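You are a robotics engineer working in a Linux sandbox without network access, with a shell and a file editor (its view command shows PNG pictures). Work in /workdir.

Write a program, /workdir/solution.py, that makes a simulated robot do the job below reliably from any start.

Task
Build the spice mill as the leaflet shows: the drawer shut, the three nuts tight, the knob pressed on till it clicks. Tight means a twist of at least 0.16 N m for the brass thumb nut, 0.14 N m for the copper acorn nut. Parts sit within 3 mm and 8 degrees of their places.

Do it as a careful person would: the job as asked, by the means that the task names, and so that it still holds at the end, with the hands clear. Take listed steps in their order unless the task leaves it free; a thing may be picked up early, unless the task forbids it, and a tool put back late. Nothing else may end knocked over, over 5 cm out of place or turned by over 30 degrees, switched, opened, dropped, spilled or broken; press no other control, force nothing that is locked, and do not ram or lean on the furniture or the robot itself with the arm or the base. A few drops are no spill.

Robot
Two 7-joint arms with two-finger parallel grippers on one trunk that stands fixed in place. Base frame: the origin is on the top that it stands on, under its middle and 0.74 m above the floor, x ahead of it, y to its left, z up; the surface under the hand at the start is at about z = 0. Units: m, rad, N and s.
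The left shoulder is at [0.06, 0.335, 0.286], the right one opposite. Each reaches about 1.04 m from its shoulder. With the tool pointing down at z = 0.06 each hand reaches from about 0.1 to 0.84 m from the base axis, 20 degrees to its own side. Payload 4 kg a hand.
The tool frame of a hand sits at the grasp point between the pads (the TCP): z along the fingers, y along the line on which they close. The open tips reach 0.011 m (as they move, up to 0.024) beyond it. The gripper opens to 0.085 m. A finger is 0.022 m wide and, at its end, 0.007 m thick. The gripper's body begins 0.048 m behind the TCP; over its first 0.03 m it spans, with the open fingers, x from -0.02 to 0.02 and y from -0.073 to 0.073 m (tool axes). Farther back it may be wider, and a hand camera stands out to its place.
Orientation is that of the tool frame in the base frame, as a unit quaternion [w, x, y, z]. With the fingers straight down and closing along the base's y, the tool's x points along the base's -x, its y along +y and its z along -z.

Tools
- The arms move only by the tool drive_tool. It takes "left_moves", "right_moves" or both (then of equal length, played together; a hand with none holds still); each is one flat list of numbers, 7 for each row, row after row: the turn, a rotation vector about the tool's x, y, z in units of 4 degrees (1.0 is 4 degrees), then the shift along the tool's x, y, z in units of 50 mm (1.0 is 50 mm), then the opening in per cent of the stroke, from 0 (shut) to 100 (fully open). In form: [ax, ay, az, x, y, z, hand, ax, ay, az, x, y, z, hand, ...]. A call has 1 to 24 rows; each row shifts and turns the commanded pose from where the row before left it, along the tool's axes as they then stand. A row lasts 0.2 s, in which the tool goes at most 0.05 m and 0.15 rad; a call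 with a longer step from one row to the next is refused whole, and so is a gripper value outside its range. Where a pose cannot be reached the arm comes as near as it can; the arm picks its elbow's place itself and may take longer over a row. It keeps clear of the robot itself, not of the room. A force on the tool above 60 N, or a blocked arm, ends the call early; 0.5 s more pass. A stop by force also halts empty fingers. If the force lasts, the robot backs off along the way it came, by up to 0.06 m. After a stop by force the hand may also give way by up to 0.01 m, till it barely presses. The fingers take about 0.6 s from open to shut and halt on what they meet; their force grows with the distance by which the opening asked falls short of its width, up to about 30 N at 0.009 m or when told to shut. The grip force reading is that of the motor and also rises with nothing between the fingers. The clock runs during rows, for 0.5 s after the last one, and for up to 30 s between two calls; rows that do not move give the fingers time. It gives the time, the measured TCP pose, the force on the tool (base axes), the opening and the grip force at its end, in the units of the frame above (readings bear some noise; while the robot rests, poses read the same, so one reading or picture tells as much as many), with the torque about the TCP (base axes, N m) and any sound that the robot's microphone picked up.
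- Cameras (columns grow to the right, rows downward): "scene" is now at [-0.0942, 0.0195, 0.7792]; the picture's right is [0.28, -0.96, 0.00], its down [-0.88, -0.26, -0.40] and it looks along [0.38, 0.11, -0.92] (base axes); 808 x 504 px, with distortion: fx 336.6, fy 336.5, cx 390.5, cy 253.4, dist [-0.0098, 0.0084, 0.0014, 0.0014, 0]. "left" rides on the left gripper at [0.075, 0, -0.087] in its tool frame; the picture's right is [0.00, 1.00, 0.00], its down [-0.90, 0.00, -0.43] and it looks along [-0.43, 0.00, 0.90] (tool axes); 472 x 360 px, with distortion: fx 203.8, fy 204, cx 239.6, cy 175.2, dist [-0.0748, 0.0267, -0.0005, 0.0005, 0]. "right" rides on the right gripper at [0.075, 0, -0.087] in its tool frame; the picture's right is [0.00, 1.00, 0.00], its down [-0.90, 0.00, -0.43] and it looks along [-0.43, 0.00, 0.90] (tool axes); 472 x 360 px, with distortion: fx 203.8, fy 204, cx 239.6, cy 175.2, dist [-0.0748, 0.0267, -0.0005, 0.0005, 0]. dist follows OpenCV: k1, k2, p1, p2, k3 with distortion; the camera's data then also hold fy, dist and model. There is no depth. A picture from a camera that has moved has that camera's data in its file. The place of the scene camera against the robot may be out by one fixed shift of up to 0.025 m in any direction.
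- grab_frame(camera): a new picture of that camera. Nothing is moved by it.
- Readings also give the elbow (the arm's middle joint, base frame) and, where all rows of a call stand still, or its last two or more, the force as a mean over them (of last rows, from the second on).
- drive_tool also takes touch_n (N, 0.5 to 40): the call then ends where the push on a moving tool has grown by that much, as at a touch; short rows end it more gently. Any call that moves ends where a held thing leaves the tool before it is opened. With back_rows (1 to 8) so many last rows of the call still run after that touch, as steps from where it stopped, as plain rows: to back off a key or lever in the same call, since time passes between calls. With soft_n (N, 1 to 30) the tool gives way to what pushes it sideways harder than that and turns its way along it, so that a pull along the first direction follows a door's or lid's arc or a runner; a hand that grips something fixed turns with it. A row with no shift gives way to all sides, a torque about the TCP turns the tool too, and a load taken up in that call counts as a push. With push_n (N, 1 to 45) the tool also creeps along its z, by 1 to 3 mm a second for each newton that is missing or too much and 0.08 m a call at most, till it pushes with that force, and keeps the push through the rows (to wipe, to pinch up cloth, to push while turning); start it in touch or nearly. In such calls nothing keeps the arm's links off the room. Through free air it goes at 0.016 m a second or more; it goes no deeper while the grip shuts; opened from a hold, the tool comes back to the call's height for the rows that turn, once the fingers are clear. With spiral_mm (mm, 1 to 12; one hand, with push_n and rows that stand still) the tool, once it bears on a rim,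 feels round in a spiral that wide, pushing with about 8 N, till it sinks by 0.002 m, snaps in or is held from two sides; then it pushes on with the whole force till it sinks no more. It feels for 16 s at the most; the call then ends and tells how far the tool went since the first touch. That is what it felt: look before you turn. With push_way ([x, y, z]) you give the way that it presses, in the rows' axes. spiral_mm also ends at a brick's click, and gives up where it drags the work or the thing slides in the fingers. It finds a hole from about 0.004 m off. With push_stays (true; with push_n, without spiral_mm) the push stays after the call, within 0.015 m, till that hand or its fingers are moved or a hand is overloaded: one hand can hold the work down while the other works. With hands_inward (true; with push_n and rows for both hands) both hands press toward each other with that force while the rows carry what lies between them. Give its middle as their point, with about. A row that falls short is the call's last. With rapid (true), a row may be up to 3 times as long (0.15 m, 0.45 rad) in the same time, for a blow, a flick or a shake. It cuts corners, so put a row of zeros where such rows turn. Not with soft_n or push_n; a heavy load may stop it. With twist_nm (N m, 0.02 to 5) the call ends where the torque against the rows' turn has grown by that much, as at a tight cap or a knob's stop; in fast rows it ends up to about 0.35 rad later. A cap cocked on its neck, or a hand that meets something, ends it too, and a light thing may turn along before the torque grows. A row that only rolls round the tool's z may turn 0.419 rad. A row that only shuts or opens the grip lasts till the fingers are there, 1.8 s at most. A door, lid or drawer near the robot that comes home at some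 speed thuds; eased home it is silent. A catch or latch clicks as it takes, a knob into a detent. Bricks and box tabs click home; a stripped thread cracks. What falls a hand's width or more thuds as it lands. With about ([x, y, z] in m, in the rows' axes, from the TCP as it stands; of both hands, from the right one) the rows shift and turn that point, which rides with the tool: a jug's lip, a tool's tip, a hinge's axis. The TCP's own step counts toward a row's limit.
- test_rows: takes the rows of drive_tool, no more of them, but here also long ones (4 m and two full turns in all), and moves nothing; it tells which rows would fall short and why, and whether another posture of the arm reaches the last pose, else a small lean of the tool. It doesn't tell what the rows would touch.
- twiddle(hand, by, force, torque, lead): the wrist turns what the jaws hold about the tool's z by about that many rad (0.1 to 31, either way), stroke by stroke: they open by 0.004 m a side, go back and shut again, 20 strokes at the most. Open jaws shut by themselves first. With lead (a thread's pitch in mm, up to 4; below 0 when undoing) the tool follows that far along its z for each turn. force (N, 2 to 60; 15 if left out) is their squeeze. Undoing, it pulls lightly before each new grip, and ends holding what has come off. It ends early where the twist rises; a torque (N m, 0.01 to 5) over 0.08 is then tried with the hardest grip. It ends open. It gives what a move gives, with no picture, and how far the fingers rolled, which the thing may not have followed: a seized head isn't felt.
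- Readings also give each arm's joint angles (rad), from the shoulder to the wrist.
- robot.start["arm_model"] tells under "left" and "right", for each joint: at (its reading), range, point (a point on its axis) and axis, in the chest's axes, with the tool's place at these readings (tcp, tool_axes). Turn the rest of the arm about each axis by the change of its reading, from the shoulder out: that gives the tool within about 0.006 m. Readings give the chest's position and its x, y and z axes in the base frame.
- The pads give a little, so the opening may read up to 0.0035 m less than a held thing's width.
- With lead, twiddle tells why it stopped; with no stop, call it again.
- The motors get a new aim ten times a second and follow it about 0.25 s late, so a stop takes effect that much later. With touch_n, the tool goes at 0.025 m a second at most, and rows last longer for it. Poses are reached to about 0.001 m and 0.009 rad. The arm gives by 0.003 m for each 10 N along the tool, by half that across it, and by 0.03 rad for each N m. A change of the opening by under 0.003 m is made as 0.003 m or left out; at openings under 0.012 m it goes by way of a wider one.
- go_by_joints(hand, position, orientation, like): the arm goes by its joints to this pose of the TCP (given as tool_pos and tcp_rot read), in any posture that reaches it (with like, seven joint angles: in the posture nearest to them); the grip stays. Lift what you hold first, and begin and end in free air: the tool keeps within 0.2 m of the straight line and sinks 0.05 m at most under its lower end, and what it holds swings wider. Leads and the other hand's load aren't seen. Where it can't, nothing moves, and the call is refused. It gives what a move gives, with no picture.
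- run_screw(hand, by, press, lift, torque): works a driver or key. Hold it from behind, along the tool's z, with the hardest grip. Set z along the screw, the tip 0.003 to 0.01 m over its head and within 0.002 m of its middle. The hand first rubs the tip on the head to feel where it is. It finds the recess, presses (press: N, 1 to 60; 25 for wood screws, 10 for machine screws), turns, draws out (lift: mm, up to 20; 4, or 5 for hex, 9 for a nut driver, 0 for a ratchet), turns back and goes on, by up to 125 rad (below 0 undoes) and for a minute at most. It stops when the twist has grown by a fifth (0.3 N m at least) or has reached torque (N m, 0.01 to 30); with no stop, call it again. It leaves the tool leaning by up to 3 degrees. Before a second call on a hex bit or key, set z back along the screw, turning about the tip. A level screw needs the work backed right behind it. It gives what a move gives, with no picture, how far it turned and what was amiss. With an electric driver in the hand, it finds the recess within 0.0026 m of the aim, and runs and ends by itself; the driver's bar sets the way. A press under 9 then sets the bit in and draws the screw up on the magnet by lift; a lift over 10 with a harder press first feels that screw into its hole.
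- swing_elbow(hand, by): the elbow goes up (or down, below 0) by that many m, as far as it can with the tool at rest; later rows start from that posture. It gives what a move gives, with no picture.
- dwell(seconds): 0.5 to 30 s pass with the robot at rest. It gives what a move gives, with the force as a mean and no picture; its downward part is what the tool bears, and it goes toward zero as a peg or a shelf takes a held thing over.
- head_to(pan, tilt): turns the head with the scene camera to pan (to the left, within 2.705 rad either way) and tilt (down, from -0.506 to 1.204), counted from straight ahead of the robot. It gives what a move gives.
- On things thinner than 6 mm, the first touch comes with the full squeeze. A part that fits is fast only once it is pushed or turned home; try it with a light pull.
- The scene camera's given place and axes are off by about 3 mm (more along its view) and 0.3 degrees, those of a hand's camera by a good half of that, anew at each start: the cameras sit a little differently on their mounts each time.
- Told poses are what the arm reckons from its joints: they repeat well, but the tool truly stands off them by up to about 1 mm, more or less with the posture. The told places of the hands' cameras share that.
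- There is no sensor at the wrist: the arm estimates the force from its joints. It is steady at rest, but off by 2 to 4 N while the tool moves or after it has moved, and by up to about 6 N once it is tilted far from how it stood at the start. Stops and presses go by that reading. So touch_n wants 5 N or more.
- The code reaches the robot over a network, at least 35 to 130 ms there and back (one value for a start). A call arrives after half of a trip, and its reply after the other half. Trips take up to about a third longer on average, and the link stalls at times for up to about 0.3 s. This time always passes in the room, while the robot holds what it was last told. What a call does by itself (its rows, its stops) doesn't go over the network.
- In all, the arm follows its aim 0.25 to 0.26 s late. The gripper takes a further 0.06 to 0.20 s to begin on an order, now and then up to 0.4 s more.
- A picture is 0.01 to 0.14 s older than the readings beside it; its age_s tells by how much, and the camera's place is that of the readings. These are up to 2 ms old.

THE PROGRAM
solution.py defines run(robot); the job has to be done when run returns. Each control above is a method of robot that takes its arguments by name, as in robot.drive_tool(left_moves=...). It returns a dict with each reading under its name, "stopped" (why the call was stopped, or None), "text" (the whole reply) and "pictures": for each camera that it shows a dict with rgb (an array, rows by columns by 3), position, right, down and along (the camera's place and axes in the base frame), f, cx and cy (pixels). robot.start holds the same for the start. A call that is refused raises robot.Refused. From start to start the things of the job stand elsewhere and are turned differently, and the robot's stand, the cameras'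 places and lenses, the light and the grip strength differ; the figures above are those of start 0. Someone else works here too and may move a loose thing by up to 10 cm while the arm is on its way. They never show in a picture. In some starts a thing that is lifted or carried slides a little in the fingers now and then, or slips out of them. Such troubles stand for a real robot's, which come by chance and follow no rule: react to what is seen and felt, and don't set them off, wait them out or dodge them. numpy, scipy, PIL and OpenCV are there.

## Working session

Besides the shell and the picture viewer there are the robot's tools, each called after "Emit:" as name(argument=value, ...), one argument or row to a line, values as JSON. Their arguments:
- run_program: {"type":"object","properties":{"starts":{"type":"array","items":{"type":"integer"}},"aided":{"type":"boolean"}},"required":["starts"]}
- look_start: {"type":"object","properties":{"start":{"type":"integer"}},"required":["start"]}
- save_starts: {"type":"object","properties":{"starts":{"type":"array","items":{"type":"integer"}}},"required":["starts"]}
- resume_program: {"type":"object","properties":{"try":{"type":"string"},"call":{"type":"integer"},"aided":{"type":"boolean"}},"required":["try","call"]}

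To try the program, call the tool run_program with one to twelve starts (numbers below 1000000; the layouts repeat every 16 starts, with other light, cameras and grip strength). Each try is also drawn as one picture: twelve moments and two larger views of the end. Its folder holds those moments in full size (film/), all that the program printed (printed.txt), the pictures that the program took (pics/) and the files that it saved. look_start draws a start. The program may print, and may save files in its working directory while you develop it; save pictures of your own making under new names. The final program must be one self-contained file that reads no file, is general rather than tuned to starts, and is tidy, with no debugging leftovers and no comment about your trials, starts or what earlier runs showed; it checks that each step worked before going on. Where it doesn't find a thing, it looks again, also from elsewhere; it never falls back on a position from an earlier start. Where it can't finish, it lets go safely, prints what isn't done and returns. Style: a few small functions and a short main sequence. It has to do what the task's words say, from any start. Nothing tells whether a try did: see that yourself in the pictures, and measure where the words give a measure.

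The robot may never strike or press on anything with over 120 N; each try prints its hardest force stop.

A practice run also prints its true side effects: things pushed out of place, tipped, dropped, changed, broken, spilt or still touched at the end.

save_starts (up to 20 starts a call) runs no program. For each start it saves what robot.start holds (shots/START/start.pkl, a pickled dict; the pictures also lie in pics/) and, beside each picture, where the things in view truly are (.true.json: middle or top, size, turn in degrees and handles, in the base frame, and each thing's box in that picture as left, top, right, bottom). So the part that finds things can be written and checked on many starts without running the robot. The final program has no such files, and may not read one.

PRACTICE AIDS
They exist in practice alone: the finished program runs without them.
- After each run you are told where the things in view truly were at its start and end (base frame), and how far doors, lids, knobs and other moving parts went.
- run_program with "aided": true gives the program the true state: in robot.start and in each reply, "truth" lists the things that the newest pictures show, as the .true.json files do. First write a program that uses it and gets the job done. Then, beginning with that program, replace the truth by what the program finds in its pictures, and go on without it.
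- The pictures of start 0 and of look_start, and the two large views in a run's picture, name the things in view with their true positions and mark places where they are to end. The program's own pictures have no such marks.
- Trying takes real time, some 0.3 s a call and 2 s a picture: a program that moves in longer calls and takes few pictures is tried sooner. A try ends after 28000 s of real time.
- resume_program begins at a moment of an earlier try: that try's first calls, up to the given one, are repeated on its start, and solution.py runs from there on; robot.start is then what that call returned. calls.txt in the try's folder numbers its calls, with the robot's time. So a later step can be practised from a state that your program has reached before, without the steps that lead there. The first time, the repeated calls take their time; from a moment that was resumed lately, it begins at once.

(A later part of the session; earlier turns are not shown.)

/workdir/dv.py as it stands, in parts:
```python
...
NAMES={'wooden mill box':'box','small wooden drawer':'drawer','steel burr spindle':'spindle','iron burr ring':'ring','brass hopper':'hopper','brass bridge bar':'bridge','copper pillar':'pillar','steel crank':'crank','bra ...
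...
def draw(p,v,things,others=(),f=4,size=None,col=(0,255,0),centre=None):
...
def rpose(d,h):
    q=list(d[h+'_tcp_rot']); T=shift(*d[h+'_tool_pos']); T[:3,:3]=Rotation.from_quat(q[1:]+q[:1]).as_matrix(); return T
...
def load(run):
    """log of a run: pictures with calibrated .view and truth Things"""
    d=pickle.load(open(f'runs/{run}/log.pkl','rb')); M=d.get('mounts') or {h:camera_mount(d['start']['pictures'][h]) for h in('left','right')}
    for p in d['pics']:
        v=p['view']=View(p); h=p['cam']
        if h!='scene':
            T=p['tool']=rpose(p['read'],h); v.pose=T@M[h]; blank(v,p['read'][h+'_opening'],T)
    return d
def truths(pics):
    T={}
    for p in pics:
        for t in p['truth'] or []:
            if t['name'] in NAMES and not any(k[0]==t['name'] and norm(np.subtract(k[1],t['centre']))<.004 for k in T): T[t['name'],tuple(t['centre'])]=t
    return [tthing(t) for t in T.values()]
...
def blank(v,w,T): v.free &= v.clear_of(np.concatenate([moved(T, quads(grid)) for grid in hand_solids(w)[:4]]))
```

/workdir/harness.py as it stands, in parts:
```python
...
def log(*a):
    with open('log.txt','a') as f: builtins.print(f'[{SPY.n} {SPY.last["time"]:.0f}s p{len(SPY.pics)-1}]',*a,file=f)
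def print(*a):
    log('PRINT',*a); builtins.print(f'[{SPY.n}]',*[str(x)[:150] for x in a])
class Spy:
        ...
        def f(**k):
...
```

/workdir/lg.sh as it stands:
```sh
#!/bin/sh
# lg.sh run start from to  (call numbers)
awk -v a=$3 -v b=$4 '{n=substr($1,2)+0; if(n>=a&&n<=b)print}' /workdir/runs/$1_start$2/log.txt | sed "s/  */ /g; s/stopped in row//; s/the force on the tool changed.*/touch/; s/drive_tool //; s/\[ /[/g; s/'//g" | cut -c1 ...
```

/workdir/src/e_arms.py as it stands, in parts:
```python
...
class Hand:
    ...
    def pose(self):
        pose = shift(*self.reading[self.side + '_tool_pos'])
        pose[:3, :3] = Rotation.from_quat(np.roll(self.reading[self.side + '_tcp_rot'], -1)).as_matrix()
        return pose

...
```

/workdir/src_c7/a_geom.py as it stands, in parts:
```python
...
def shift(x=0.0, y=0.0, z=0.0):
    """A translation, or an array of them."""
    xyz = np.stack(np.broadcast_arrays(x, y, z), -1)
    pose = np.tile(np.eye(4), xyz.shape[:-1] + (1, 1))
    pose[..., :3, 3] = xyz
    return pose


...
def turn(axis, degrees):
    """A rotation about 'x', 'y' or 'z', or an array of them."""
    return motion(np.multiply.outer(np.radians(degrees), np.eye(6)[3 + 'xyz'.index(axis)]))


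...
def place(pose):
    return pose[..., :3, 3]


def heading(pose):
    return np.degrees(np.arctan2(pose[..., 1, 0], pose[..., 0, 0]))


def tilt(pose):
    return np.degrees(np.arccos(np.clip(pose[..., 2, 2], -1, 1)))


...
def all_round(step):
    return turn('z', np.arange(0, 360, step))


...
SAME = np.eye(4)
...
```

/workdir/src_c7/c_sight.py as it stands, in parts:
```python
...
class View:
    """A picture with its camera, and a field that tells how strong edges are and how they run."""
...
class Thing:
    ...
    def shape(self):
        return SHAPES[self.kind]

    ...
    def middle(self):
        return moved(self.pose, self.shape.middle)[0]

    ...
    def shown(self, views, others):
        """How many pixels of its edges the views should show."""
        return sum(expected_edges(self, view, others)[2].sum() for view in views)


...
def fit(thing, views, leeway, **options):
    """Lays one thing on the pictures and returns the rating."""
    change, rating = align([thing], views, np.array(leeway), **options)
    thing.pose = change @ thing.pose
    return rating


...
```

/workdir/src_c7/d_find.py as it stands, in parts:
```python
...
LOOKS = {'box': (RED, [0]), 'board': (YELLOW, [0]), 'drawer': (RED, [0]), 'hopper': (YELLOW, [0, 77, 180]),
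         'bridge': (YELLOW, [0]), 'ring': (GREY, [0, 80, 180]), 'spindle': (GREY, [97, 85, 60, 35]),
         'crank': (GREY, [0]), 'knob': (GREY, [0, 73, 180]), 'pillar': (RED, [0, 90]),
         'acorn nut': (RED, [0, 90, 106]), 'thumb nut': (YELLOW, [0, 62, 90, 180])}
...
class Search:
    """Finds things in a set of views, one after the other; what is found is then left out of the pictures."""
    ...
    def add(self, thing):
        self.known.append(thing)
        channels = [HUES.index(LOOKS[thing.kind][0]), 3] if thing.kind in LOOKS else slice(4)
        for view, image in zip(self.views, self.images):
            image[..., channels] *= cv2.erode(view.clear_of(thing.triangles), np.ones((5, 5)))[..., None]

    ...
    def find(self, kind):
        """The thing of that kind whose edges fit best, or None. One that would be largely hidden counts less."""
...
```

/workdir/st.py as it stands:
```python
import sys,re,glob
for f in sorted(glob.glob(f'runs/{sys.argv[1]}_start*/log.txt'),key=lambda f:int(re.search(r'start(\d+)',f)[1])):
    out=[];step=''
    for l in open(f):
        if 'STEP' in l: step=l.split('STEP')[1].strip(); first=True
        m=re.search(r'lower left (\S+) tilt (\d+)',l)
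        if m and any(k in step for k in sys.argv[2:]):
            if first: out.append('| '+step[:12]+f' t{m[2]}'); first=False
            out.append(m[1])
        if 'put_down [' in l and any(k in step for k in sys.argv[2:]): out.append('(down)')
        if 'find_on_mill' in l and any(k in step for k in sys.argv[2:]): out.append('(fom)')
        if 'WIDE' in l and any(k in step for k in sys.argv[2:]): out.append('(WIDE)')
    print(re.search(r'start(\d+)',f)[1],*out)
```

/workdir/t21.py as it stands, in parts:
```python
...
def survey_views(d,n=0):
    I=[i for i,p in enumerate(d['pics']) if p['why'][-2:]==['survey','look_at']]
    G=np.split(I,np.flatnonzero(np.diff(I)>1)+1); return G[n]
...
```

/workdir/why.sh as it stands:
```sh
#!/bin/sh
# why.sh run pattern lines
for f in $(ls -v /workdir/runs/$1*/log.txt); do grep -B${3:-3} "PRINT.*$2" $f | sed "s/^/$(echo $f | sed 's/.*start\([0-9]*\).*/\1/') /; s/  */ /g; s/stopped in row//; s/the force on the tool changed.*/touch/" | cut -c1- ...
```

```bash
cd /workdir; python st.py 033 spindle ring hopper bridge; grep -h "WALL\|blocked" runs/033*/log.txt | cut -c1-150 | sort -k7 -n | head -8; ./why.sh 033 "did not go in\|mill is no longer\|no hopper" 7; ./lg.sh 033 40 500 530 170
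```

```text
27 | spindle in t74 -1.1 (fom) | burr ring in t30 -0.0 | hopper on t15 -0.7 | bridge on t15 -0.6
31 | spindle in t62 -0.4 (fom) | burr ring in t31 0.3 | hopper on t15 6.8 0.2 | bridge on t15 -0.1
34 | spindle in t6 -1.6 (down) 1.3 (fom) | burr ring in t31 -0.1 | hopper on t15 0.1 | bridge on t15 13.0 0.9
36 | spindle in t75 -1.8 (fom) | burr ring in t31 -0.0 | hopper on t0 -0.4 | bridge on t15 0.7
40 | spindle in t72 -0.1 (fom) | burr ring in t15 0.7 | hopper on t0 -0.3
42 | spindle in t60 0.2 | burr ring in t30 0.5 | hopper on t15 -0.2 | bridge on t15 0.4
43 | spindle in t75 0.1 | burr ring in t30 -0.6 | hopper on t15 -0.2 | bridge on t15 -0.1
46 | spindle in t45 0.7 | burr ring in t30 -0.0 | hopper on t0 -0.3 | bridge on t15 -0.2
47 | spindle in t60 -1.8 (fom) | burr ring in t31 0.4 | hopper on t15 0.2 | bridge on t15 0.7
56 | spindle in t71 -0.8 (fom) | burr ring in t15 10.0 1.3 | hopper on t0 -0.2 | bridge on t16 -0.2
[173 294s p20]    WALL go_by_joints right 0.104 [0.283, -0.201, 0.023, 0.899, 0.012, 1.503, -0.003] [0.4174, -0.2389, 0.757]
40 [171 352s p24] pick drawer 0.42 moved [0.1 0.4 0. ] 0.8 err [ 0.1 -0.6 -0.5] yaw -0.3
40 [175 356s p25] pick drawer 0.43 moved [-0.1 0.2 0. ] 0.1 err [ 0. -0.4 -0.5] yaw -0.2
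40 [179 362s p25] pick drawer right cost 1.1 tilt 1 w 0.056 F 29.8 [ 0.2743 -0.161 0.0526]
40 [184 372s p26] see_mill 0.40 err [-0.1 1.1 0.1] yaw 0.6
40 [188 379s p27] see_load drawer 0.11 moved [ 1.7 -4.8 -0.6] 1.3 err [ 1.1 -4.3 15.8] yaw -0.5 tilt 1.0/2
40 [190 386s p27] drive_tool right {'touch_n': 6} [0.5119, -0.2533, 0.0503] [0.7, 1.2, 0.4] 0.056  3 (right hand): touch
40 [195 391s p27] drive_tool right {'touch_n': 10} [0.5065, -0.2409, 0.0415] [1.5, 0.1, -0.4] 0.056  8 (right hand): touch
40 [196 392s p27] PRINT drawer in and shut: the drawer did not go in
43 [127 206s p13] pick drawer 0.51 moved [-0.7 0. 0. ] 0.5 err [-0.2 -0. -0.4] yaw -0.4
43 [131 209s p14] pick drawer 0.49 moved [-0.1 0.2 0. ] 0.1 err [-0.3 0.2 -0.4] yaw -0.3
43 [138 218s p14] pick drawer right cost 0.7 tilt 0 w 0.056 F 37.2 [ 0.2729 -0.0963 0.0524]
43 [142 223s p15] see_mill 0.51 err [ 1. -0.5 -0.2] yaw -1.0
43 [146 228s p16] see_load drawer 0.27 moved [-0. -0. -2.3] 3.1 err [ 0.3 -0.6 2.7] yaw -0.2 tilt 3.0/6
43 [158 248s p17] see_mill 0.43 WIDE 0.09 err [1. 0.8 1.6] yaw 0.0
43 [158 248s p17] see_drawer 72.6 err [ -1.3 -22. 9.6] yaw -1.0
43 [168 272s p18] PRINT drawer in and shut: the mill is no longer where it was
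46 [321 597s p49] see_mill 0.44 err [-0. -0.9 -0. ] yaw 0.2
46 [323 602s p50] see_load ring 0.30 moved [-0. 0.1 0.1] 0.3 err [ 0.3 -0. 0.1]
46 [323 602s p50] see_mill 0.36 err [ 0.1 -0.7 -0.5] yaw 0.1
46 [326 605s p50] lower left -0.0 tilt 30
46 [330 610s p51] see_mill 0.36 err [ 0.2 -0.8 -0.3] yaw 0.2
46 [330 610s p51] fit_part ring 0.37 moved [0.2 0.3 0.3] 0.0 err [ 0.3 -0.4 0.5]
46 [330 610s p51] STEP hopper on
46 [330 610s p51] PRINT hopper on: no hopper is to be seen
[503 950s p71] joints swing_elbow left [0.721, 0.843, -0.178, 0.995, -0.11, 1.412, 1.97]
[505 951s p72] see_load pillar 0.20 moved [0.5 0.2 -0. ] 0.0 err [-0.7 -0.3 0.4] tilt 0.1/1
[505 951s p72] see_mill 0.37 err [-0.9 0.2 -1.3] yaw -0.1
[510 960s p72] left {touch_n: 6} [0.4144, -0.1379, 0.1194] [0.9, -3.0, 2.0] 0.0157  22 (left hand): touch
[510 960s p72] lower left 2.0 tilt 15
[514 964s p73] see_mill 0.43 err [-0.9 -0.2 -0.6] yaw -0.1
[514 964s p73] fit_part pillar 0.20 moved [0.2 0.1 0.2] 0.0 err [0.3 -0.2 0.6]
[526 981s p76] find_on_mill pillar [0.1 0.6 0.1] err [0.2 0.4 0.5]
[526 981s p76] STEP bridge on
[526 981s p76] PRINT bridge on: the bridge cannot be gripped where it lies
```

View /workdir/runs/033_start40/film.png

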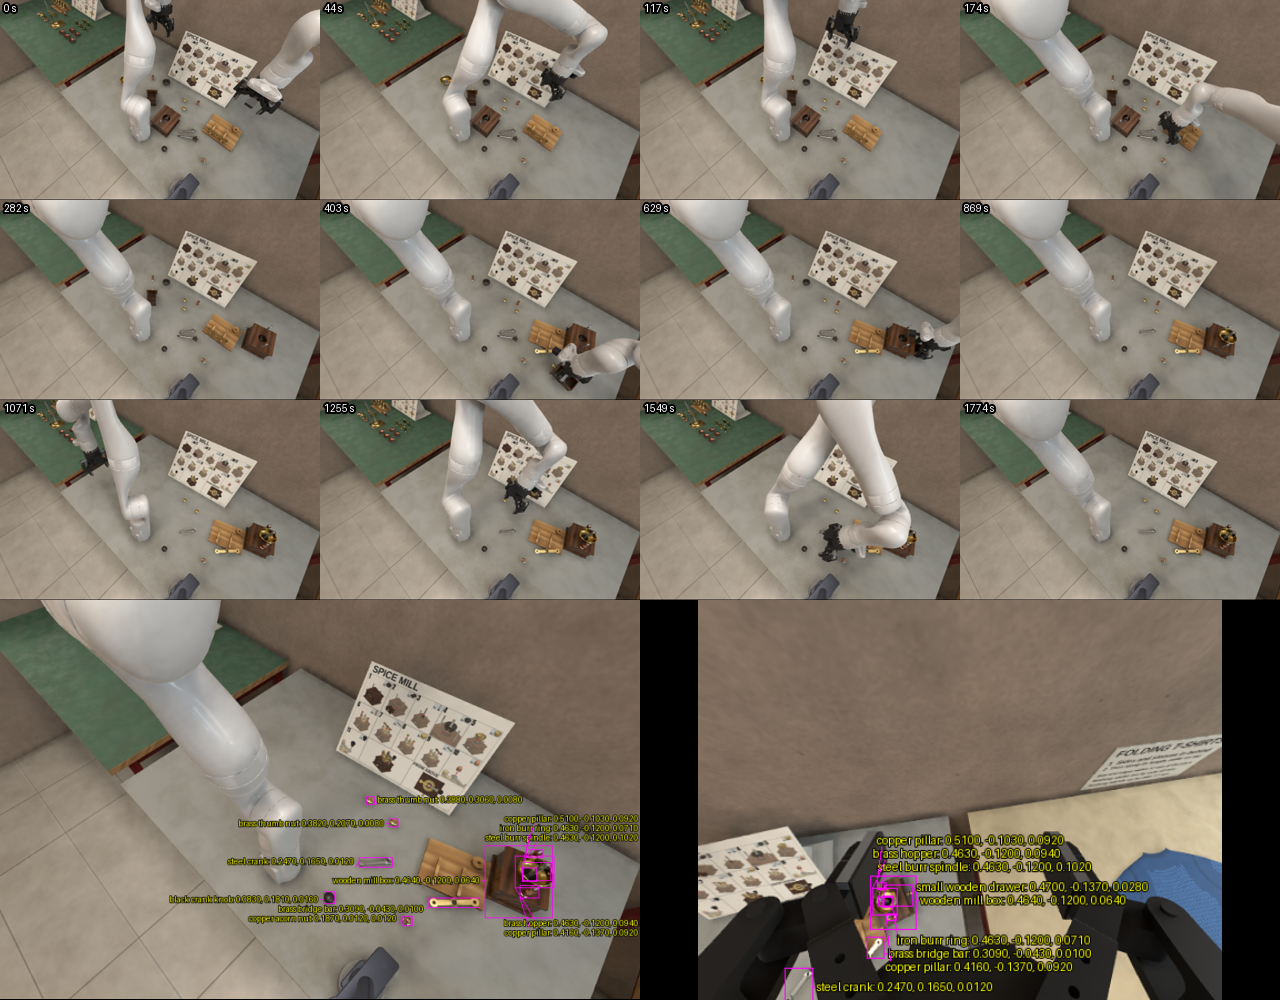

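```bash
cd /workdir && cat sp.py; cat > t25.py <<'EOF'
from dv import *
d=load('033_start40'); P=d['pics']
print(len(P))
last=None
for i,p in enumerate(P):
    b=[Thing(k,q) for k,q,_ in p['things'] if k in('bridge','board')]
    s=str([(t.kind,t.middle.round(4),round(float(heading(t.pose)),1),round(float(tilt(t.pose)),1)) for t in b])
    if s!=last: print(i,s); last=s
print([{k:x[k] for k in('name','centre','yaw','tilt')} for p in P[-6:] for x in p['truth'] if 'bridge' in x['name'] or 'board' in x['name']][-2:])
th=[Thing(k,q) for k,q,_ in P[-1]['things']]; b=[t for t in th if t.kind=='bridge'][0]
I=sorted(range(80,len(P)),key=lambda i:-b.shown([P[i]['view']],th))
J=[]
for i in I:
    if all(norm(place(P[i]['view'].pose)-place(P[j]['view'].pose))>.05 for j in J): J.append(i)
cv2.imwrite('v/sp.png',np.hstack([draw(P[i],P[i]['view'],[b],th) for i in J[:4]]))
EOF
python t25.py
```

```text
"""sp.py run:pic[:kind] ... -> v/sp.png ; draws believed things (green) ; kind crops round it"""
from dv import *
from functools import lru_cache
L=lru_cache(3)(load); ims=[]
for a in sys.argv[2:]:
    r,i,*k=a.split(':'); d=L(f'{sys.argv[1]}_start{r}'); p=d['pics'][int(i)]; v=p['view']
    if k:
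        T=[t for t in map(tthing,[x for x in p['truth'] or [] if NAMES.get(x['name'],'').startswith(k[0])])] or [Thing(a,b) for a,b,c in p['things'] if a.startswith(k[0])]
        t=min(T,key=lambda t:norm(t.middle-place(p['tool']))); c=v.pixels(t.middle); f=190/max(30,1.6*t.shape.radius/norm(t.middle-place(v.pose))*204)
        im=cv2.warpAffine(gam(bgr(p),0.7),np.float32([[f,0,190-f*c.real],[0,f,190-f*c.imag]]),(380,380),flags=cv2.INTER_CUBIC)
        if len(k)>1:
            for q in (v.pixels(expected_edges(t,v,())[0])-c)*f+190*(1+1j): cv2.circle(im,(int(q.real*8),int(q.imag*8)),6,(0,255,0),-1,cv2.LINE_AA,3)
    else: im=cv2.resize(gam(bgr(p),0.7),(498,380))
    ims.append(label(im,a))
rows=[[]]
for im in ims:
    if sum(x.shape[1] for x in rows[-1])+im.shape[1]>1520: rows.append([])
    rows[-1].append(im)
rows=[np.hstack(r) for r in rows]; W=max(r.shape[1] for r in rows)
cv2.imwrite('v/sp.png',np.vstack([np.pad(r,((0,0),(0,W-r.shape[1]),(0,0))) for r in rows]))
153
0 []
8 [('board', array([0.3862, 0.0338, 0.011 ]), -83.8, 0.0), ('bridge', array([0.3368, 0.041 , 0.022 ]), -84.0, 0.0)]
37 [('board', array([0.3831, 0.0005, 0.0109]), -69.6, 0.0), ('bridge', array([ 0.3088, -0.0426,  0.0119]), 137.0, 0.0)]
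85 [('board', array([0.3821, 0.0012, 0.0192]), -69.8, 0.0), ('bridge', array([ 0.3056, -0.0456,  0.0042]), 130.9, 0.0)]
93 [('board', array([0.3824, 0.0004, 0.011 ]), -69.6, 0.0), ('bridge', array([ 0.3086, -0.0428,  0.0121]), 136.6, 0.0)]
108 [('board', array([0.3821, 0.0005, 0.0107]), -69.7, 0.0), ('bridge', array([ 0.3088, -0.0432,  0.0115]), 136.8, 0.0)]
123 [('board', array([0.3825, 0.0006, 0.0108]), -69.8, 0.0), ('bridge', array([ 0.3089, -0.0429,  0.0119]), 136.9, 0.0)]
138 [('board', array([0.3823, 0.0006, 0.0106]), -69.8, 0.0), ('bridge', array([ 0.3089, -0.0427,  0.0113]), 136.7, 0.0)]
[{'name': 'brass bridge bar', 'centre': [0.309, -0.043, 0.01], 'yaw': -44.0, 'tilt': 9}, {'name': 'brass bridge bar', 'centre': [0.309, -0.043, 0.01], 'yaw': -44.0, 'tilt': 9}]
```

View /workdir/v/sp.png

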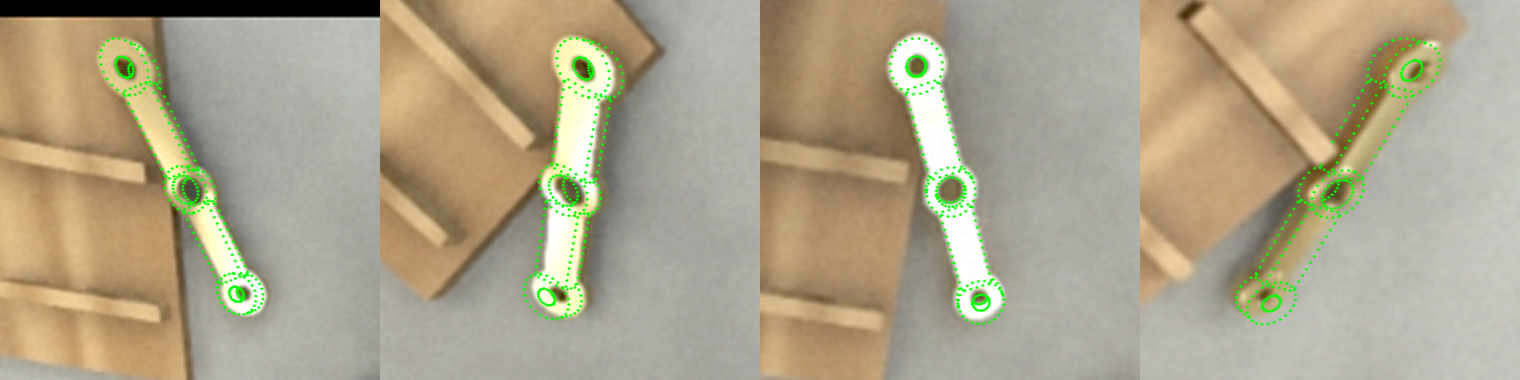

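```bash
cd /workdir && ./lg.sh 033 40 60 200 150 | grep -v "swing_elbow\|drift\|pick [a-z ]* 0\.[0-9]* moved"; cat > t26.py <<'EOF'
# when did things truly move?
import pickle,sys,numpy as np
d=pickle.load(open(f'runs/{sys.argv[1]}/log.pkl','rb')); seen={}
for i,p in enumerate(d['pics'][:int(sys.argv[2])]):
    for x in p['truth'] or []:
        if any(k in x['name'] for k in sys.argv[3:]):
            key=(x['name'][-9:],tuple(x['centre']),x['yaw'],x['tilt']); seen.setdefault(key,[]).append(i)
for k,v in sorted(seen.items(),key=lambda a:(a[0][0],a[1])): print(k,v[0],v[-1])
EOF
python t26.py 033_start40 40 bridge board thumb drawer
```

```text
[62 156s p10] inspect spindle tilt 36 err [-121.4 17. 45.4] tilt 36.0/97
[76 181s p13] inspect knob tilt 73 err [157.8 -72.7 -2.9] tilt 73.2/0
[76 181s p13] survey 14
[76 181s p13] STEP box stood ready
[112 257s p17] pick box right cost 0.3 tilt 0 w 0.0331 F 29.9 [0.1986 0.2437 0.1026]
[117 265s p18] see_load box 0.36 moved [-0.6 -0.2 -0.1] 0.0 err [0.4 0.9 -0.5] yaw 0.2
[122 271s p18] right {touch_n: 6} [0.4509, -0.0842, 0.0819] [1.4, 0.2, -2.0] 0.0331  6 (right hand): touch
[122 271s p18] lower left -0.1 tilt 0
[126 274s p19] put_down box 0.36 moved [0.4 -0.1 0. ] 0.5 err [0.4 0.9 -0.5] yaw -0.5
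[126 274s p19] put_down [0.46 -0.12 0. ]
[126 274s p19] STEP drawer in and shut
[145 305s p21] pick drawer left cost 7.8 tilt 15 w 0.056 F 29.6 [0.2641 0.4718 0.0527]
[151 319s p22] see_load drawer 0.06 moved [-1.2 -1.6 0.4] 1.1 err [-0.8 -1.9 20.2] yaw 0.3 tilt 1.0/1
[156 324s p22] lower left -1.5 tilt 14
[160 330s p23] put_down drawer 0.34 moved [2.8 0.7 0. ] 1.4 err [0.1 -0.9 -0.5] yaw -1.1
[160 330s p23] put_down [0.2643 -0.1737 0. ]
[179 362s p25] pick drawer right cost 1.1 tilt 1 w 0.056 F 29.8 [0.2743 -0.161 0.0526]
[184 372s p26] see_mill 0.40 err [-0.1 1.1 0.1] yaw 0.6
[188 379s p27] see_load drawer 0.11 moved [1.7 -4.8 -0.6] 1.3 err [1.1 -4.3 15.8] yaw -0.5 tilt 1.0/2
[190 386s p27] right {touch_n: 6} [0.5119, -0.2533, 0.0503] [0.7, 1.2, 0.4] 0.056  3 (right hand): touch
[195 391s p27] right {touch_n: 10} [0.5065, -0.2409, 0.0415] [1.5, 0.1, -0.4] 0.056  8 (right hand): touch
[196 392s p27] PRINT drawer in and shut: the drawer did not go in
('en drawer', (0.253, 0.461, 0.02), 135.0, 0) 0 21
('en drawer', (0.263, -0.173, 0.02), 143.0, 1) 22 22
('en drawer', (0.267, -0.172, 0.02), 146.0, 0) 23 25
('en drawer', (0.424, 0.018, 0.071), 14.0, 0) 26 26
('en drawer', (0.509, -0.245, 0.092), 20.0, 2) 27 27
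('en drawer', (0.233, -0.132, 0.031), -172.0, 1) 28 28
('en drawer', (0.233, -0.134, 0.02), -171.0, 0) 29 39
('ridge bar', (0.337, 0.041, 0.022), -84.0, 0) 0 21
('ridge bar', (0.315, -0.053, 0.01), -45.0, 10) 22 27
('ridge bar', (0.31, -0.043, 0.01), -44.0, 9) 28 39
('rts board', (0.386, 0.034, 0.011), -84.0, 0) 0 19
('rts board', (0.387, -0.01, 0.011), -70.0, 0) 22 27
('rts board', (0.382, 0.001, 0.011), -70.0, 0) 28 39
('thumb nut', (0.34, 0.268, 0.008), 174.0, 0) 0 21
('thumb nut', (0.388, 0.306, 0.008), 133.0, 0) 0 39
('thumb nut', (0.382, 0.207, 0.008), -142.0, 0) 22 39
```

```bash
cd /workdir && cat > t27.py <<'EOF'
# believed vs true place of loads, before any fit
from dv import *
for r in sorted(sum([glob.glob(f'runs/{a}_*/log.pkl') for a in sys.argv[1:]],[])):
    d=pickle.load(open(r,'rb')); out=[]; n=0
    for i,p in enumerate(d['pics']):
        h=p['cam']
        if h in p['loads'] and p['truth']:
            k,g=p['loads'][h]; T=rpose(p['read'],h); t=Thing(k,T@g); C=[x for x in p['truth'] if NAMES.get(x['name'])==k]
            if C:
                x=min(C,key=lambda x:norm(t.middle-x['centre'])); e=1000*(x['centre']-t.middle); n+=1
                if norm(e)>3.5 or abs(x['tilt']-tilt(t.pose))%180>5: out.append(f"p{i} {k} {(e@T[:3,:3]).round(0)} dz{e[2]:.0f} t{x['tilt']}/{tilt(t.pose):.0f}")
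    if out: print(r[5:-8],n,*out,sep=' | ')
EOF
python t27.py 026 027 032 033; python sp.py 033 40:22 40:26 40:27
```

```text
026_start16 | 8 | p89 drawer [ 1. -0.  4.] dz-4 t5/0
032_start44 | 17 | p42 drawer [ 5. -0.  0.] dz-0 t1/0 | p43 drawer [ 6. -1. -0.] dz-0 t1/0
032_start46 | 21 | p85 ring [ 1.  0. -3.] dz2 t16/0
032_start47 | 20 | p23 drawer [ 5. -1. -1.] dz1 t0/0
032_start51 | 20 | p98 bridge [ 1. -1. -1.] dz0 t179/0
033_start40 | 13 | p22 drawer [ 5. -0. 19.] dz-20 t1/0 | p26 drawer [ 1.  0. 17.] dz-17 t0/0 | p27 drawer [ 1. -0. 16.] dz-16 t2/0 | p28 drawer [-4.  0.  9.] dz-9 t1/0
033_start42 | 10 | p20 drawer [4. 0. 1.] dz-1 t1/0
033_start43 | 11 | p16 drawer [ 0. -0.  5.] dz-5 t6/0 | p45 drawer [ 4.  1. -0.] dz0 t0/0 | p46 drawer [ 4. -0.  0.] dz-0 t0/0
033_start47 | 12 | p23 drawer [ 5. -0. -0.] dz0 t0/0
```

View /workdir/v/sp.png

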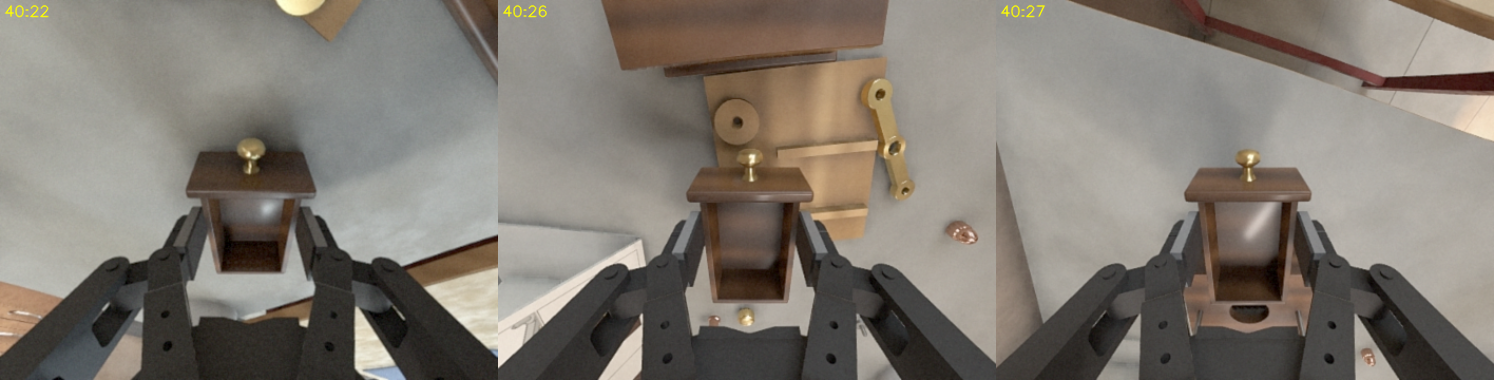

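```bash
cd /workdir && cat > t28.py <<'EOF'
from dv import *
from multiprocessing import Pool
def one(r):
    d=pickle.load(open(r,'rb')); out=[]
    for i,p in enumerate(d['pics']):
        h=p['cam']
        if h in p['loads'] and p['truth'] and 'mounts' in d:
            k,g=p['loads'][h]; T=rpose(p['read'],h); C=[x for x in p['truth'] if NAMES.get(x['name'])==k]
            if not C: continue
            v=View(p); v.pose=T@d['mounts'][h]; blank(v,p['read'][h+'_opening'],T)
            a,b=Thing(k,T@g),Thing(k,shift(z=-0.008)@T@g); x=min(C,key=lambda x:norm(a.middle-x['centre']))
            F=shift(*place(T @ shift(z=0.017))) @ turn('z', np.degrees(np.arctan2(-T[0,1], T[1,1])))
            tipping = 0.2 if k == 'ring' else 0.05 * (a.shape.radius > 0.04 and k != 'hopper')
            lee = (0.0025, 0, 0.0008 + 0.002 * (k in ('spindle', 'ring')), 0, tipping, 0.04 * (k == 'bridge'))
            e0=norm(a.middle-x['centre'])
            fit(b,[v],(0.007,0,0.013,0,0.15,0),frame=F,tries=20000)
            ra,rb=[fit(t,[v],lee,frame=F,tries=4000) for t in(a,b)]
            out.append((r[5:-8],i,k,round(1000*e0,1),round(ra,2),round(rb-ra,2),*[round(1000*norm(t.middle-x['centre']),1) for t in(a,b)],x['tilt'],*[round(float(tilt(t.pose)),1) for t in(a,b)]))
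    return out
R=sum(Pool(2).map(one,sorted(sum([glob.glob(f'runs/{a}_*/log.pkl') for a in sys.argv[1:]],[]))),[])
print(len(R))
for o in sorted(R,key=lambda o:-o[5]):
    if o[5]>0.035 or o[3]>3.5: print(*o)
EOF
nproc; time python t28.py 026 027 032 033; cat t21.py
```

```text
2
461
033_start40 26 drawer 16.6 0.09 0.32 16.8 0.8 0 1.7 1.4
033_start40 27 drawer 16.5 0.11 0.32 16.4 1.3 2 1.0 3.1
033_start40 22 drawer 19.7 0.06 0.3 20.3 2.2 1 1.0 1.2
033_start40 28 drawer 9.9 0.17 0.24 9.2 2.1 1 1.2 0.7
033_start43 16 drawer 5.1 0.27 0.17 2.8 2.0 6 3.0 4.2
032_start47 48 spindle 1.5 0.25 0.14 3.5 16.4 95 97.3 107.9
032_start46 85 ring 2.7 0.39 0.13 3.7 0.3 16 15.9 15.6
032_start35 95 acorn nut 1.4 0.2 0.11 0.8 5.1 1 0.5 4.5
026_start26 29 hopper 0.6 0.28 0.1 0.1 0.5 1 0.3 2.3
032_start42 41 pillar 0.5 0.3 0.1 0.4 2.4 0 0.2 5.0
032_start47 63 spindle 2.1 0.23 0.1 4.1 17.4 93 96.0 106.5
033_start43 60 hopper 1.5 0.42 0.1 0.9 1.7 0 0.3 2.6
032_start40 19 drawer 2.6 0.3 0.09 2.0 2.6 2 0.3 0.7
033_start27 33 hopper 2.0 0.37 0.09 2.1 1.3 0 0.3 2.0
033_start34 40 hopper 0.4 0.3 0.09 0.9 1.4 0 0.2 1.9
033_start43 46 drawer 3.8 0.4 0.09 3.8 3.1 0 1.3 1.0
026_start16 35 drawer 2.9 0.33 0.08 1.4 1.8 4 2.7 2.9
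026_start16 89 drawer 3.7 0.31 0.08 2.0 1.7 5 5.2 3.4
026_start27 38 hopper 1.8 0.32 0.08 1.2 2.0 0 0.4 2.4
026_start28 76 acorn nut 0.8 0.24 0.08 1.9 5.8 0 0.2 2.8
032_start41 37 hopper 1.0 0.35 0.08 0.9 2.5 1 0.4 1.3
032_start44 42 drawer 4.6 0.32 0.08 4.6 0.3 1 0.9 2.8
032_start46 153 knob 1.1 0.5 0.08 1.0 2.8 0 0.0 2.4
032_start51 116 acorn nut 0.4 0.32 0.08 1.9 4.0 1 0.4 1.4
033_start47 23 drawer 4.7 0.38 0.08 1.7 3.0 0 0.5 2.7
033_start47 33 spindle 0.6 0.25 0.08 1.6 7.8 2 0.3 7.2
026_start30 77 acorn nut 0.7 0.34 0.07 2.5 5.4 0 0.3 3.4
032_start42 19 drawer 1.9 0.3 0.07 0.8 2.9 0 1.6 0.2
032_start42 67 acorn nut 0.6 0.28 0.07 0.7 3.6 0 0.4 2.2
032_start44 43 drawer 5.5 0.32 0.07 5.3 4.0 1 0.5 4.1
032_start47 23 drawer 4.9 0.39 0.07 5.6 2.8 0 0.8 2.8
033_start31 59 hopper 0.5 0.43 0.07 0.8 2.0 1 0.6 2.5
033_start42 15 hopper 1.7 0.38 0.07 1.3 1.5 0 0.2 1.3
033_start43 45 drawer 3.6 0.41 0.07 3.6 1.3 0 0.8 2.2
026_start23 52 pillar 1.7 0.22 0.06 1.7 6.6 1 0.3 1.0
026_start24 54 hopper 1.4 0.33 0.06 0.5 1.6 1 0.4 2.8
027_start22 16 acorn nut 0.7 0.31 0.06 1.7 6.4 1 0.4 2.4
032_start44 111 knob 1.5 0.52 0.06 0.9 1.6 1 0.4 1.3
032_start46 142 acorn nut 1.1 0.27 0.06 1.9 3.6 1 0.0 2.0
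032_start47 99 pillar 0.7 0.25 0.06 0.4 5.8 0 0.0 3.4
033_start31 57 hopper 1.5 0.42 0.06 1.4 2.6 0 0.1 2.4
033_start40 64 hopper 1.4 0.34 0.06 0.5 1.3 1 0.3 3.1
032_start37 25 spindle 3.1 0.24 0.05 2.2 2.3 101 102.4 102.8
032_start37 29 spindle 1.0 0.22 0.05 1.8 13.6 1 0.3 2.4
032_start44 56 hopper 0.5 0.36 0.05 0.6 2.5 0 0.5 2.1
032_start46 104 hopper 0.7 0.37 0.05 0.4 2.6 1 0.2 2.3
032_start47 91 hopper 1.4 0.46 0.05 1.1 0.8 0 0.4 2.8
032_start51 66 hopper 0.3 0.41 0.05 0.5 1.6 0 0.1 3.1
033_start42 19 drawer 3.5 0.34 0.05 4.0 3.1 0 1.3 2.1
033_start42 20 drawer 4.0 0.34 0.05 4.3 2.0 1 0.9 1.7
033_start46 39 drawer 0.9 0.37 0.05 0.6 4.7 0 2.9 3.0
033_start47 45 hopper 1.3 0.49 0.05 1.0 1.2 1 0.3 2.7
033_start47 56 pillar 0.7 0.2 0.05 1.5 1.6 0 0.3 3.0
026_start23 41 hopper 0.9 0.35 0.04 1.8 3.0 0 0.3 0.5
026_start23 64 pillar 1.0 0.35 0.04 0.4 0.7 1 0.2 0.9
026_start23 78 pillar 1.0 0.35 0.04 1.0 0.9 1 0.3 1.9
026_start23 90 pillar 2.2 0.32 0.04 2.1 0.7 0 0.1 1.0
026_start26 64 acorn nut 0.8 0.35 0.04 1.2 4.6 0 0.2 2.0
026_start27 91 acorn nut 0.6 0.21 0.04 1.0 4.6 1 0.5 1.0
026_start29 32 hopper 1.3 0.29 0.04 1.2 2.8 0 0.0 1.5
032_start35 70 pillar 0.6 0.2 0.04 0.9 9.4 0 0.1 2.9
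032_start37 49 ring 0.6 0.29 0.04 3.9 4.2 85 80.1 80.2
032_start37 72 hopper 0.7 0.4 0.04 0.9 2.9 0 0.3 1.4
032_start41 84 acorn nut 0.9 0.32 0.04 1.7 1.2 0 0.3 4.5
032_start42 15 hopper 0.9 0.4 0.04 0.6 2.0 0 0.3 1.3
032_start42 45 bridge 0.5 0.35 0.04 1.7 3.1 0 0.2 0.7
032_start44 48 spindle 1.6 0.24 0.04 1.3 13.9 2 2.1 3.2
032_start46 39 drawer 0.8 0.38 0.04 1.1 4.4 0 3.2 3.3
032_start46 112 pillar 1.5 0.39 0.04 1.0 2.6 0 0.0 0.8
032_start51 55 spindle 1.9 0.26 0.04 2.1 5.1 1 1.1 5.3
032_start51 74 pillar 1.3 0.33 0.04 1.1 0.9 0 0.1 0.9
032_start51 128 knob 0.7 0.49 0.04 0.1 0.8 0 0.2 0.7
033_start31 63 pillar 1.0 0.21 0.04 0.9 3.8 0 0.2 2.5
033_start46 68 hopper 1.1 0.28 0.04 0.6 2.6 0 0.3 1.4
033_start56 75 hopper 1.9 0.33 0.04 1.1 0.9 1 0.5 2.8
"""first survey of runs: candidates for a kind"""
from dv import *
def survey_views(d,n=0):
    I=[i for i,p in enumerate(d['pics']) if p['why'][-2:]==['survey','look_at']]
    G=np.split(I,np.flatnonzero(np.diff(I)>1)+1); return G[n]
if __name__=='__main__':
    d=load(sys.argv[1]); I=survey_views(d,int(sys.argv[2])); V=[d['pics'][i]['view'] for i in I]; T=[Thing(a,b) for a,b,c in d['pics'][I[-1]+1]['things']]
    known=[t for t in T if t.kind in('leaflet','robot')]; S=Search(V,known,known[1].pose)
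    _rate=rate
    def rate(t,v,o,n):
        a=t.middle; r=_rate(t,v,o,n)
        if t.kind==sys.argv[3] and (n>400 or norm(t.middle[:2]-eval(sys.argv[4]))<.03): print(n,a,t.middle,round(tilt(t.pose)),round(heading(t.pose)),round(r,2),round(sum(expected_edges(t,x,o)[2].sum() for x in v)))
        return r
    import dv; dv.rate=rate
    for k in LOOKS:
        f=S.find(k)
        if k==sys.argv[3]: break
real	0m24.479s
user	0m37.193s
sys	0m4.522s
```

```bash
cd /workdir && python t21.py 033_start46 0 hopper "(0.14,0.125)" | tail -12;  python t21.py 033_start40 0 spindle "(0.218,0.141)" | tail -12; ./lg.sh 033 56 0 310 130 | grep "inspect\|survey 1\|PRINT\|pick spindle";  ./lg.sh 033 46 0 140 130 | grep "inspect\|survey\|PRINT"; cat > t29.py <<'EOF'
from t21 import *
ims=[]
for a in sys.argv[1:]:
    r,n,k=a.split(':'); d=load(r); I=survey_views(d,int(n)); P=[d['pics'][i] for i in I]; T=truths(P); t=[t for t in T if t.kind==k][0]; O=T+[Thing('robot',SAME)]
    S=[t.shown([p['view']],O) for p in P]; print(a,np.round(S))
    ims.append(np.hstack([draw(P[i],P[i]['view'],[t],O,f=3,size=300) for i in np.argsort(S)[::-1][:5]]))
cv2.imwrite('v/sp.png',np.vstack(ims))
EOF
python t29.py 033_start46:0:hopper 033_start40:0:knob 033_start40:0:crank
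```

```text
3000 [ 0.2947 -0.0345  0.0899] [ 0.2945 -0.0346  0.0899] 180 -100 0.03 3508
3000 [ 0.2904 -0.0265  0.1026] [ 0.2903 -0.0264  0.1026] 77 -92 0.04 3029
3000 [ 0.3033 -0.0114  0.1021] [ 0.3055 -0.0144  0.1017] 77 -74 0.04 2539
3000 [ 0.2939 -0.0214  0.1025] [ 0.2941 -0.0189  0.1022] 77 109 0.05 2771
3000 [ 0.3039 -0.0229  0.1026] [ 0.3037 -0.023   0.1024] 77 -88 0.05 2791
3000 [ 0.2951 -0.0254  0.09  ] [ 0.2945 -0.0223  0.09  ] 0 -104 0.07 3092
400 [0.2217 0.1415 0.0102] [0.2205 0.1431 0.0075] 99 -149 0.26 516
400 [0.2228 0.1336 0.0189] [0.2194 0.1342 0.0181] 85 9 0.11 480
3000 [0.1217 0.1756 0.0396] [0.1218 0.1762 0.0385] 61 81 0.17 227
3000 [0.1066 0.1704 0.0465] [0.1048 0.176  0.0455] 35 64 0.18 171
3000 [0.1006 0.156  0.0467] [0.095  0.1577 0.0453] 41 26 0.26 153
3000 [0.2205 0.1431 0.0075] [0.2188 0.1412 0.0049] 102 -146 0.29 502
3000 [0.0963 0.1556 0.0485] [0.092  0.1626 0.0476] 34 26 0.31 160
3000 [0.0929 0.161  0.0486] [0.0925 0.1618 0.0475] 35 25 0.3 154
[61 151s p10] inspect spindle tilt 98 err [-0. -0.1 -1.1] tilt 98.4/97
[61 151s p10] survey 14
[129 274s p18] PRINT drawer in and shut: the drawer is no longer where it was
[193 410s p29] inspect spindle tilt 38 err [-112.4 23.4 44.7] tilt 37.8/97
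[206 433s p32] inspect knob tilt 73 err [161.9 -75.4 -2.8] tilt 73.3/0
[206 433s p32] survey 14
[303 602s p43] pick spindle 0.15 moved [-0.5 0.4 0. ] 1.6 err [-112.9 23.8 44.7] tilt 37.8/97
[307 605s p44] pick spindle 0.11 moved [-3.1 3.3 0. ] 0.0 err [-116. 27.1 44.7] tilt 37.8/97
[307 605s p44] PRINT spindle in: the spindle is no longer where it was
[37 64s p7] survey leaflet 0.52 moved [24.7 -12.6 0. ] 0.3 
[120 240s p22] survey leaflet 0.45 moved [-0.1 1.3 0. ] 0.3 
[135 300s p25] inspect spindle tilt 31 err [0.2 -0.7 0.2] tilt 30.7/31
[135 300s p25] survey 13
033_start46:0:hopper [257. 257. 211. 213. 208. 360.  30.  67.   0.   0.   0.   0.   0.   0.   0. 378. 372.   0. 370.   0. 422.   0. 161.]
033_start40:0:knob [11.  0. 33. 61.  0. 12.  0.  0.]
033_start40:0:crank [178. 159. 202. 264.   0. 128.   0.   0.]
```

View /workdir/v/sp.png

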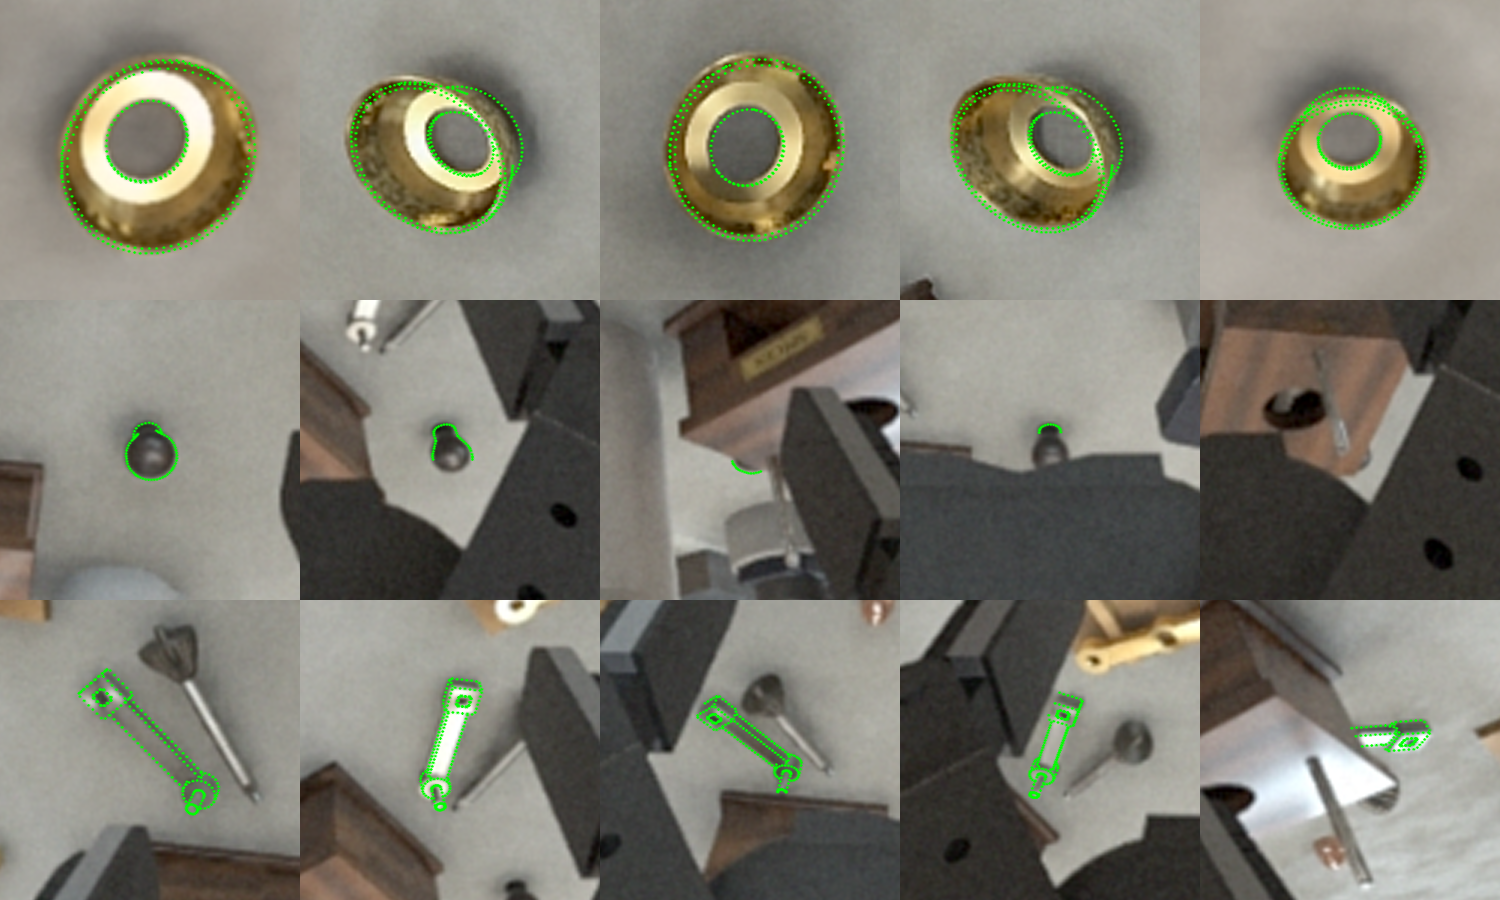

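```bash
cd /workdir && mkdir -p surv && cat > t30.py <<'EOF'
# collect surveys with truth
from dv import *
n=0
for r in sorted(sum([glob.glob(f'runs/{a}_*/log.pkl') for a in sys.argv[1:]],[])):
    d=pickle.load(open(r,'rb'))
    if 'mounts' not in d: continue
    I=[i for i,p in enumerate(d['pics']) if p['why'][-2:]==['survey','look_at']]
    for j,G in enumerate(np.split(I,np.flatnonzero(np.diff(I)>1)+1)):
        if len(G)<6 or not d['pics'][G[0]]['truth'] or j>2: continue
        P=[d['pics'][i] for i in (G if 10<len(G)<17 else G[:8])]
        pickle.dump((P,d['mounts'],[(t.kind,t.pose) for t in truths([d['pics'][i] for i in G])]),open(f'surv/{r[5:-8]}_{j}.pkl','wb')); n+=1
print(n)
EOF
python t30.py 026 027 032 033
cat > t31.py <<'EOF'
# score the search on saved surveys
from dv import *
import dv
from multiprocessing import Pool
if len(sys.argv)>1: exec(open(sys.argv[1]).read(),dv.__dict__)
def one(f):
    P,M,T=pickle.load(open(f,'rb')); T=[Thing(*t) for t in T]; V=[]
    for p in P:
        v=View(p); h=p['cam']; X=rpose(p['read'],h); v.pose=X@M[h]; blank(v,p['read'][h+'_opening'],X); V.append(v)
    fixed=[Thing(k,q) for k,q,_ in P[0]['things'] if k in('robot','leaflet')]; mill=[Thing(k,q) for k,q,m in P[0]['things'] if m]
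    fit(fixed[1],V,(0.02,0.02,0,0,0,0.03),tries=4000); S=dv.Search(V,fixed,fixed[1].pose); out=[]
    if mill:
        b=S.find('box'); c=min(b.pose@all_round(180)@inv(mill[0].pose),key=lambda c:abs(heading(c))) if b else SAME
        for t in mill[1:]: t.pose=c@t.pose; S.add(t)
    for k in (Counter([*LOOKS,'pillar','thumb nut'])-Counter(t.kind for t in mill)).elements():
        t=S.find(k); e=min([norm(t.middle-x.middle) for x in T if x.kind==k],default=.999) if t else None
        if not t: out.append(k+' none'+'(unseen)'*(not any(x.kind==k for x in T)))
        elif e>0.008: out.append(f'{k} {1000*e:.0f}')
    return f[5:-4],out
R=Pool(2).map(one,sorted(glob.glob('surv/*.pkl')),1)
print(len(R),'surveys,',sum(bool(o) for _,o in R),'bad:',*[f'{f} {o}' for f,o in R if o],sep=' | ')
EOF
time python t31.py
```

```text
70
Still running in the background as job /tmp/bash_jobs.1000/895d4b7f70ee (pid 9454).
```

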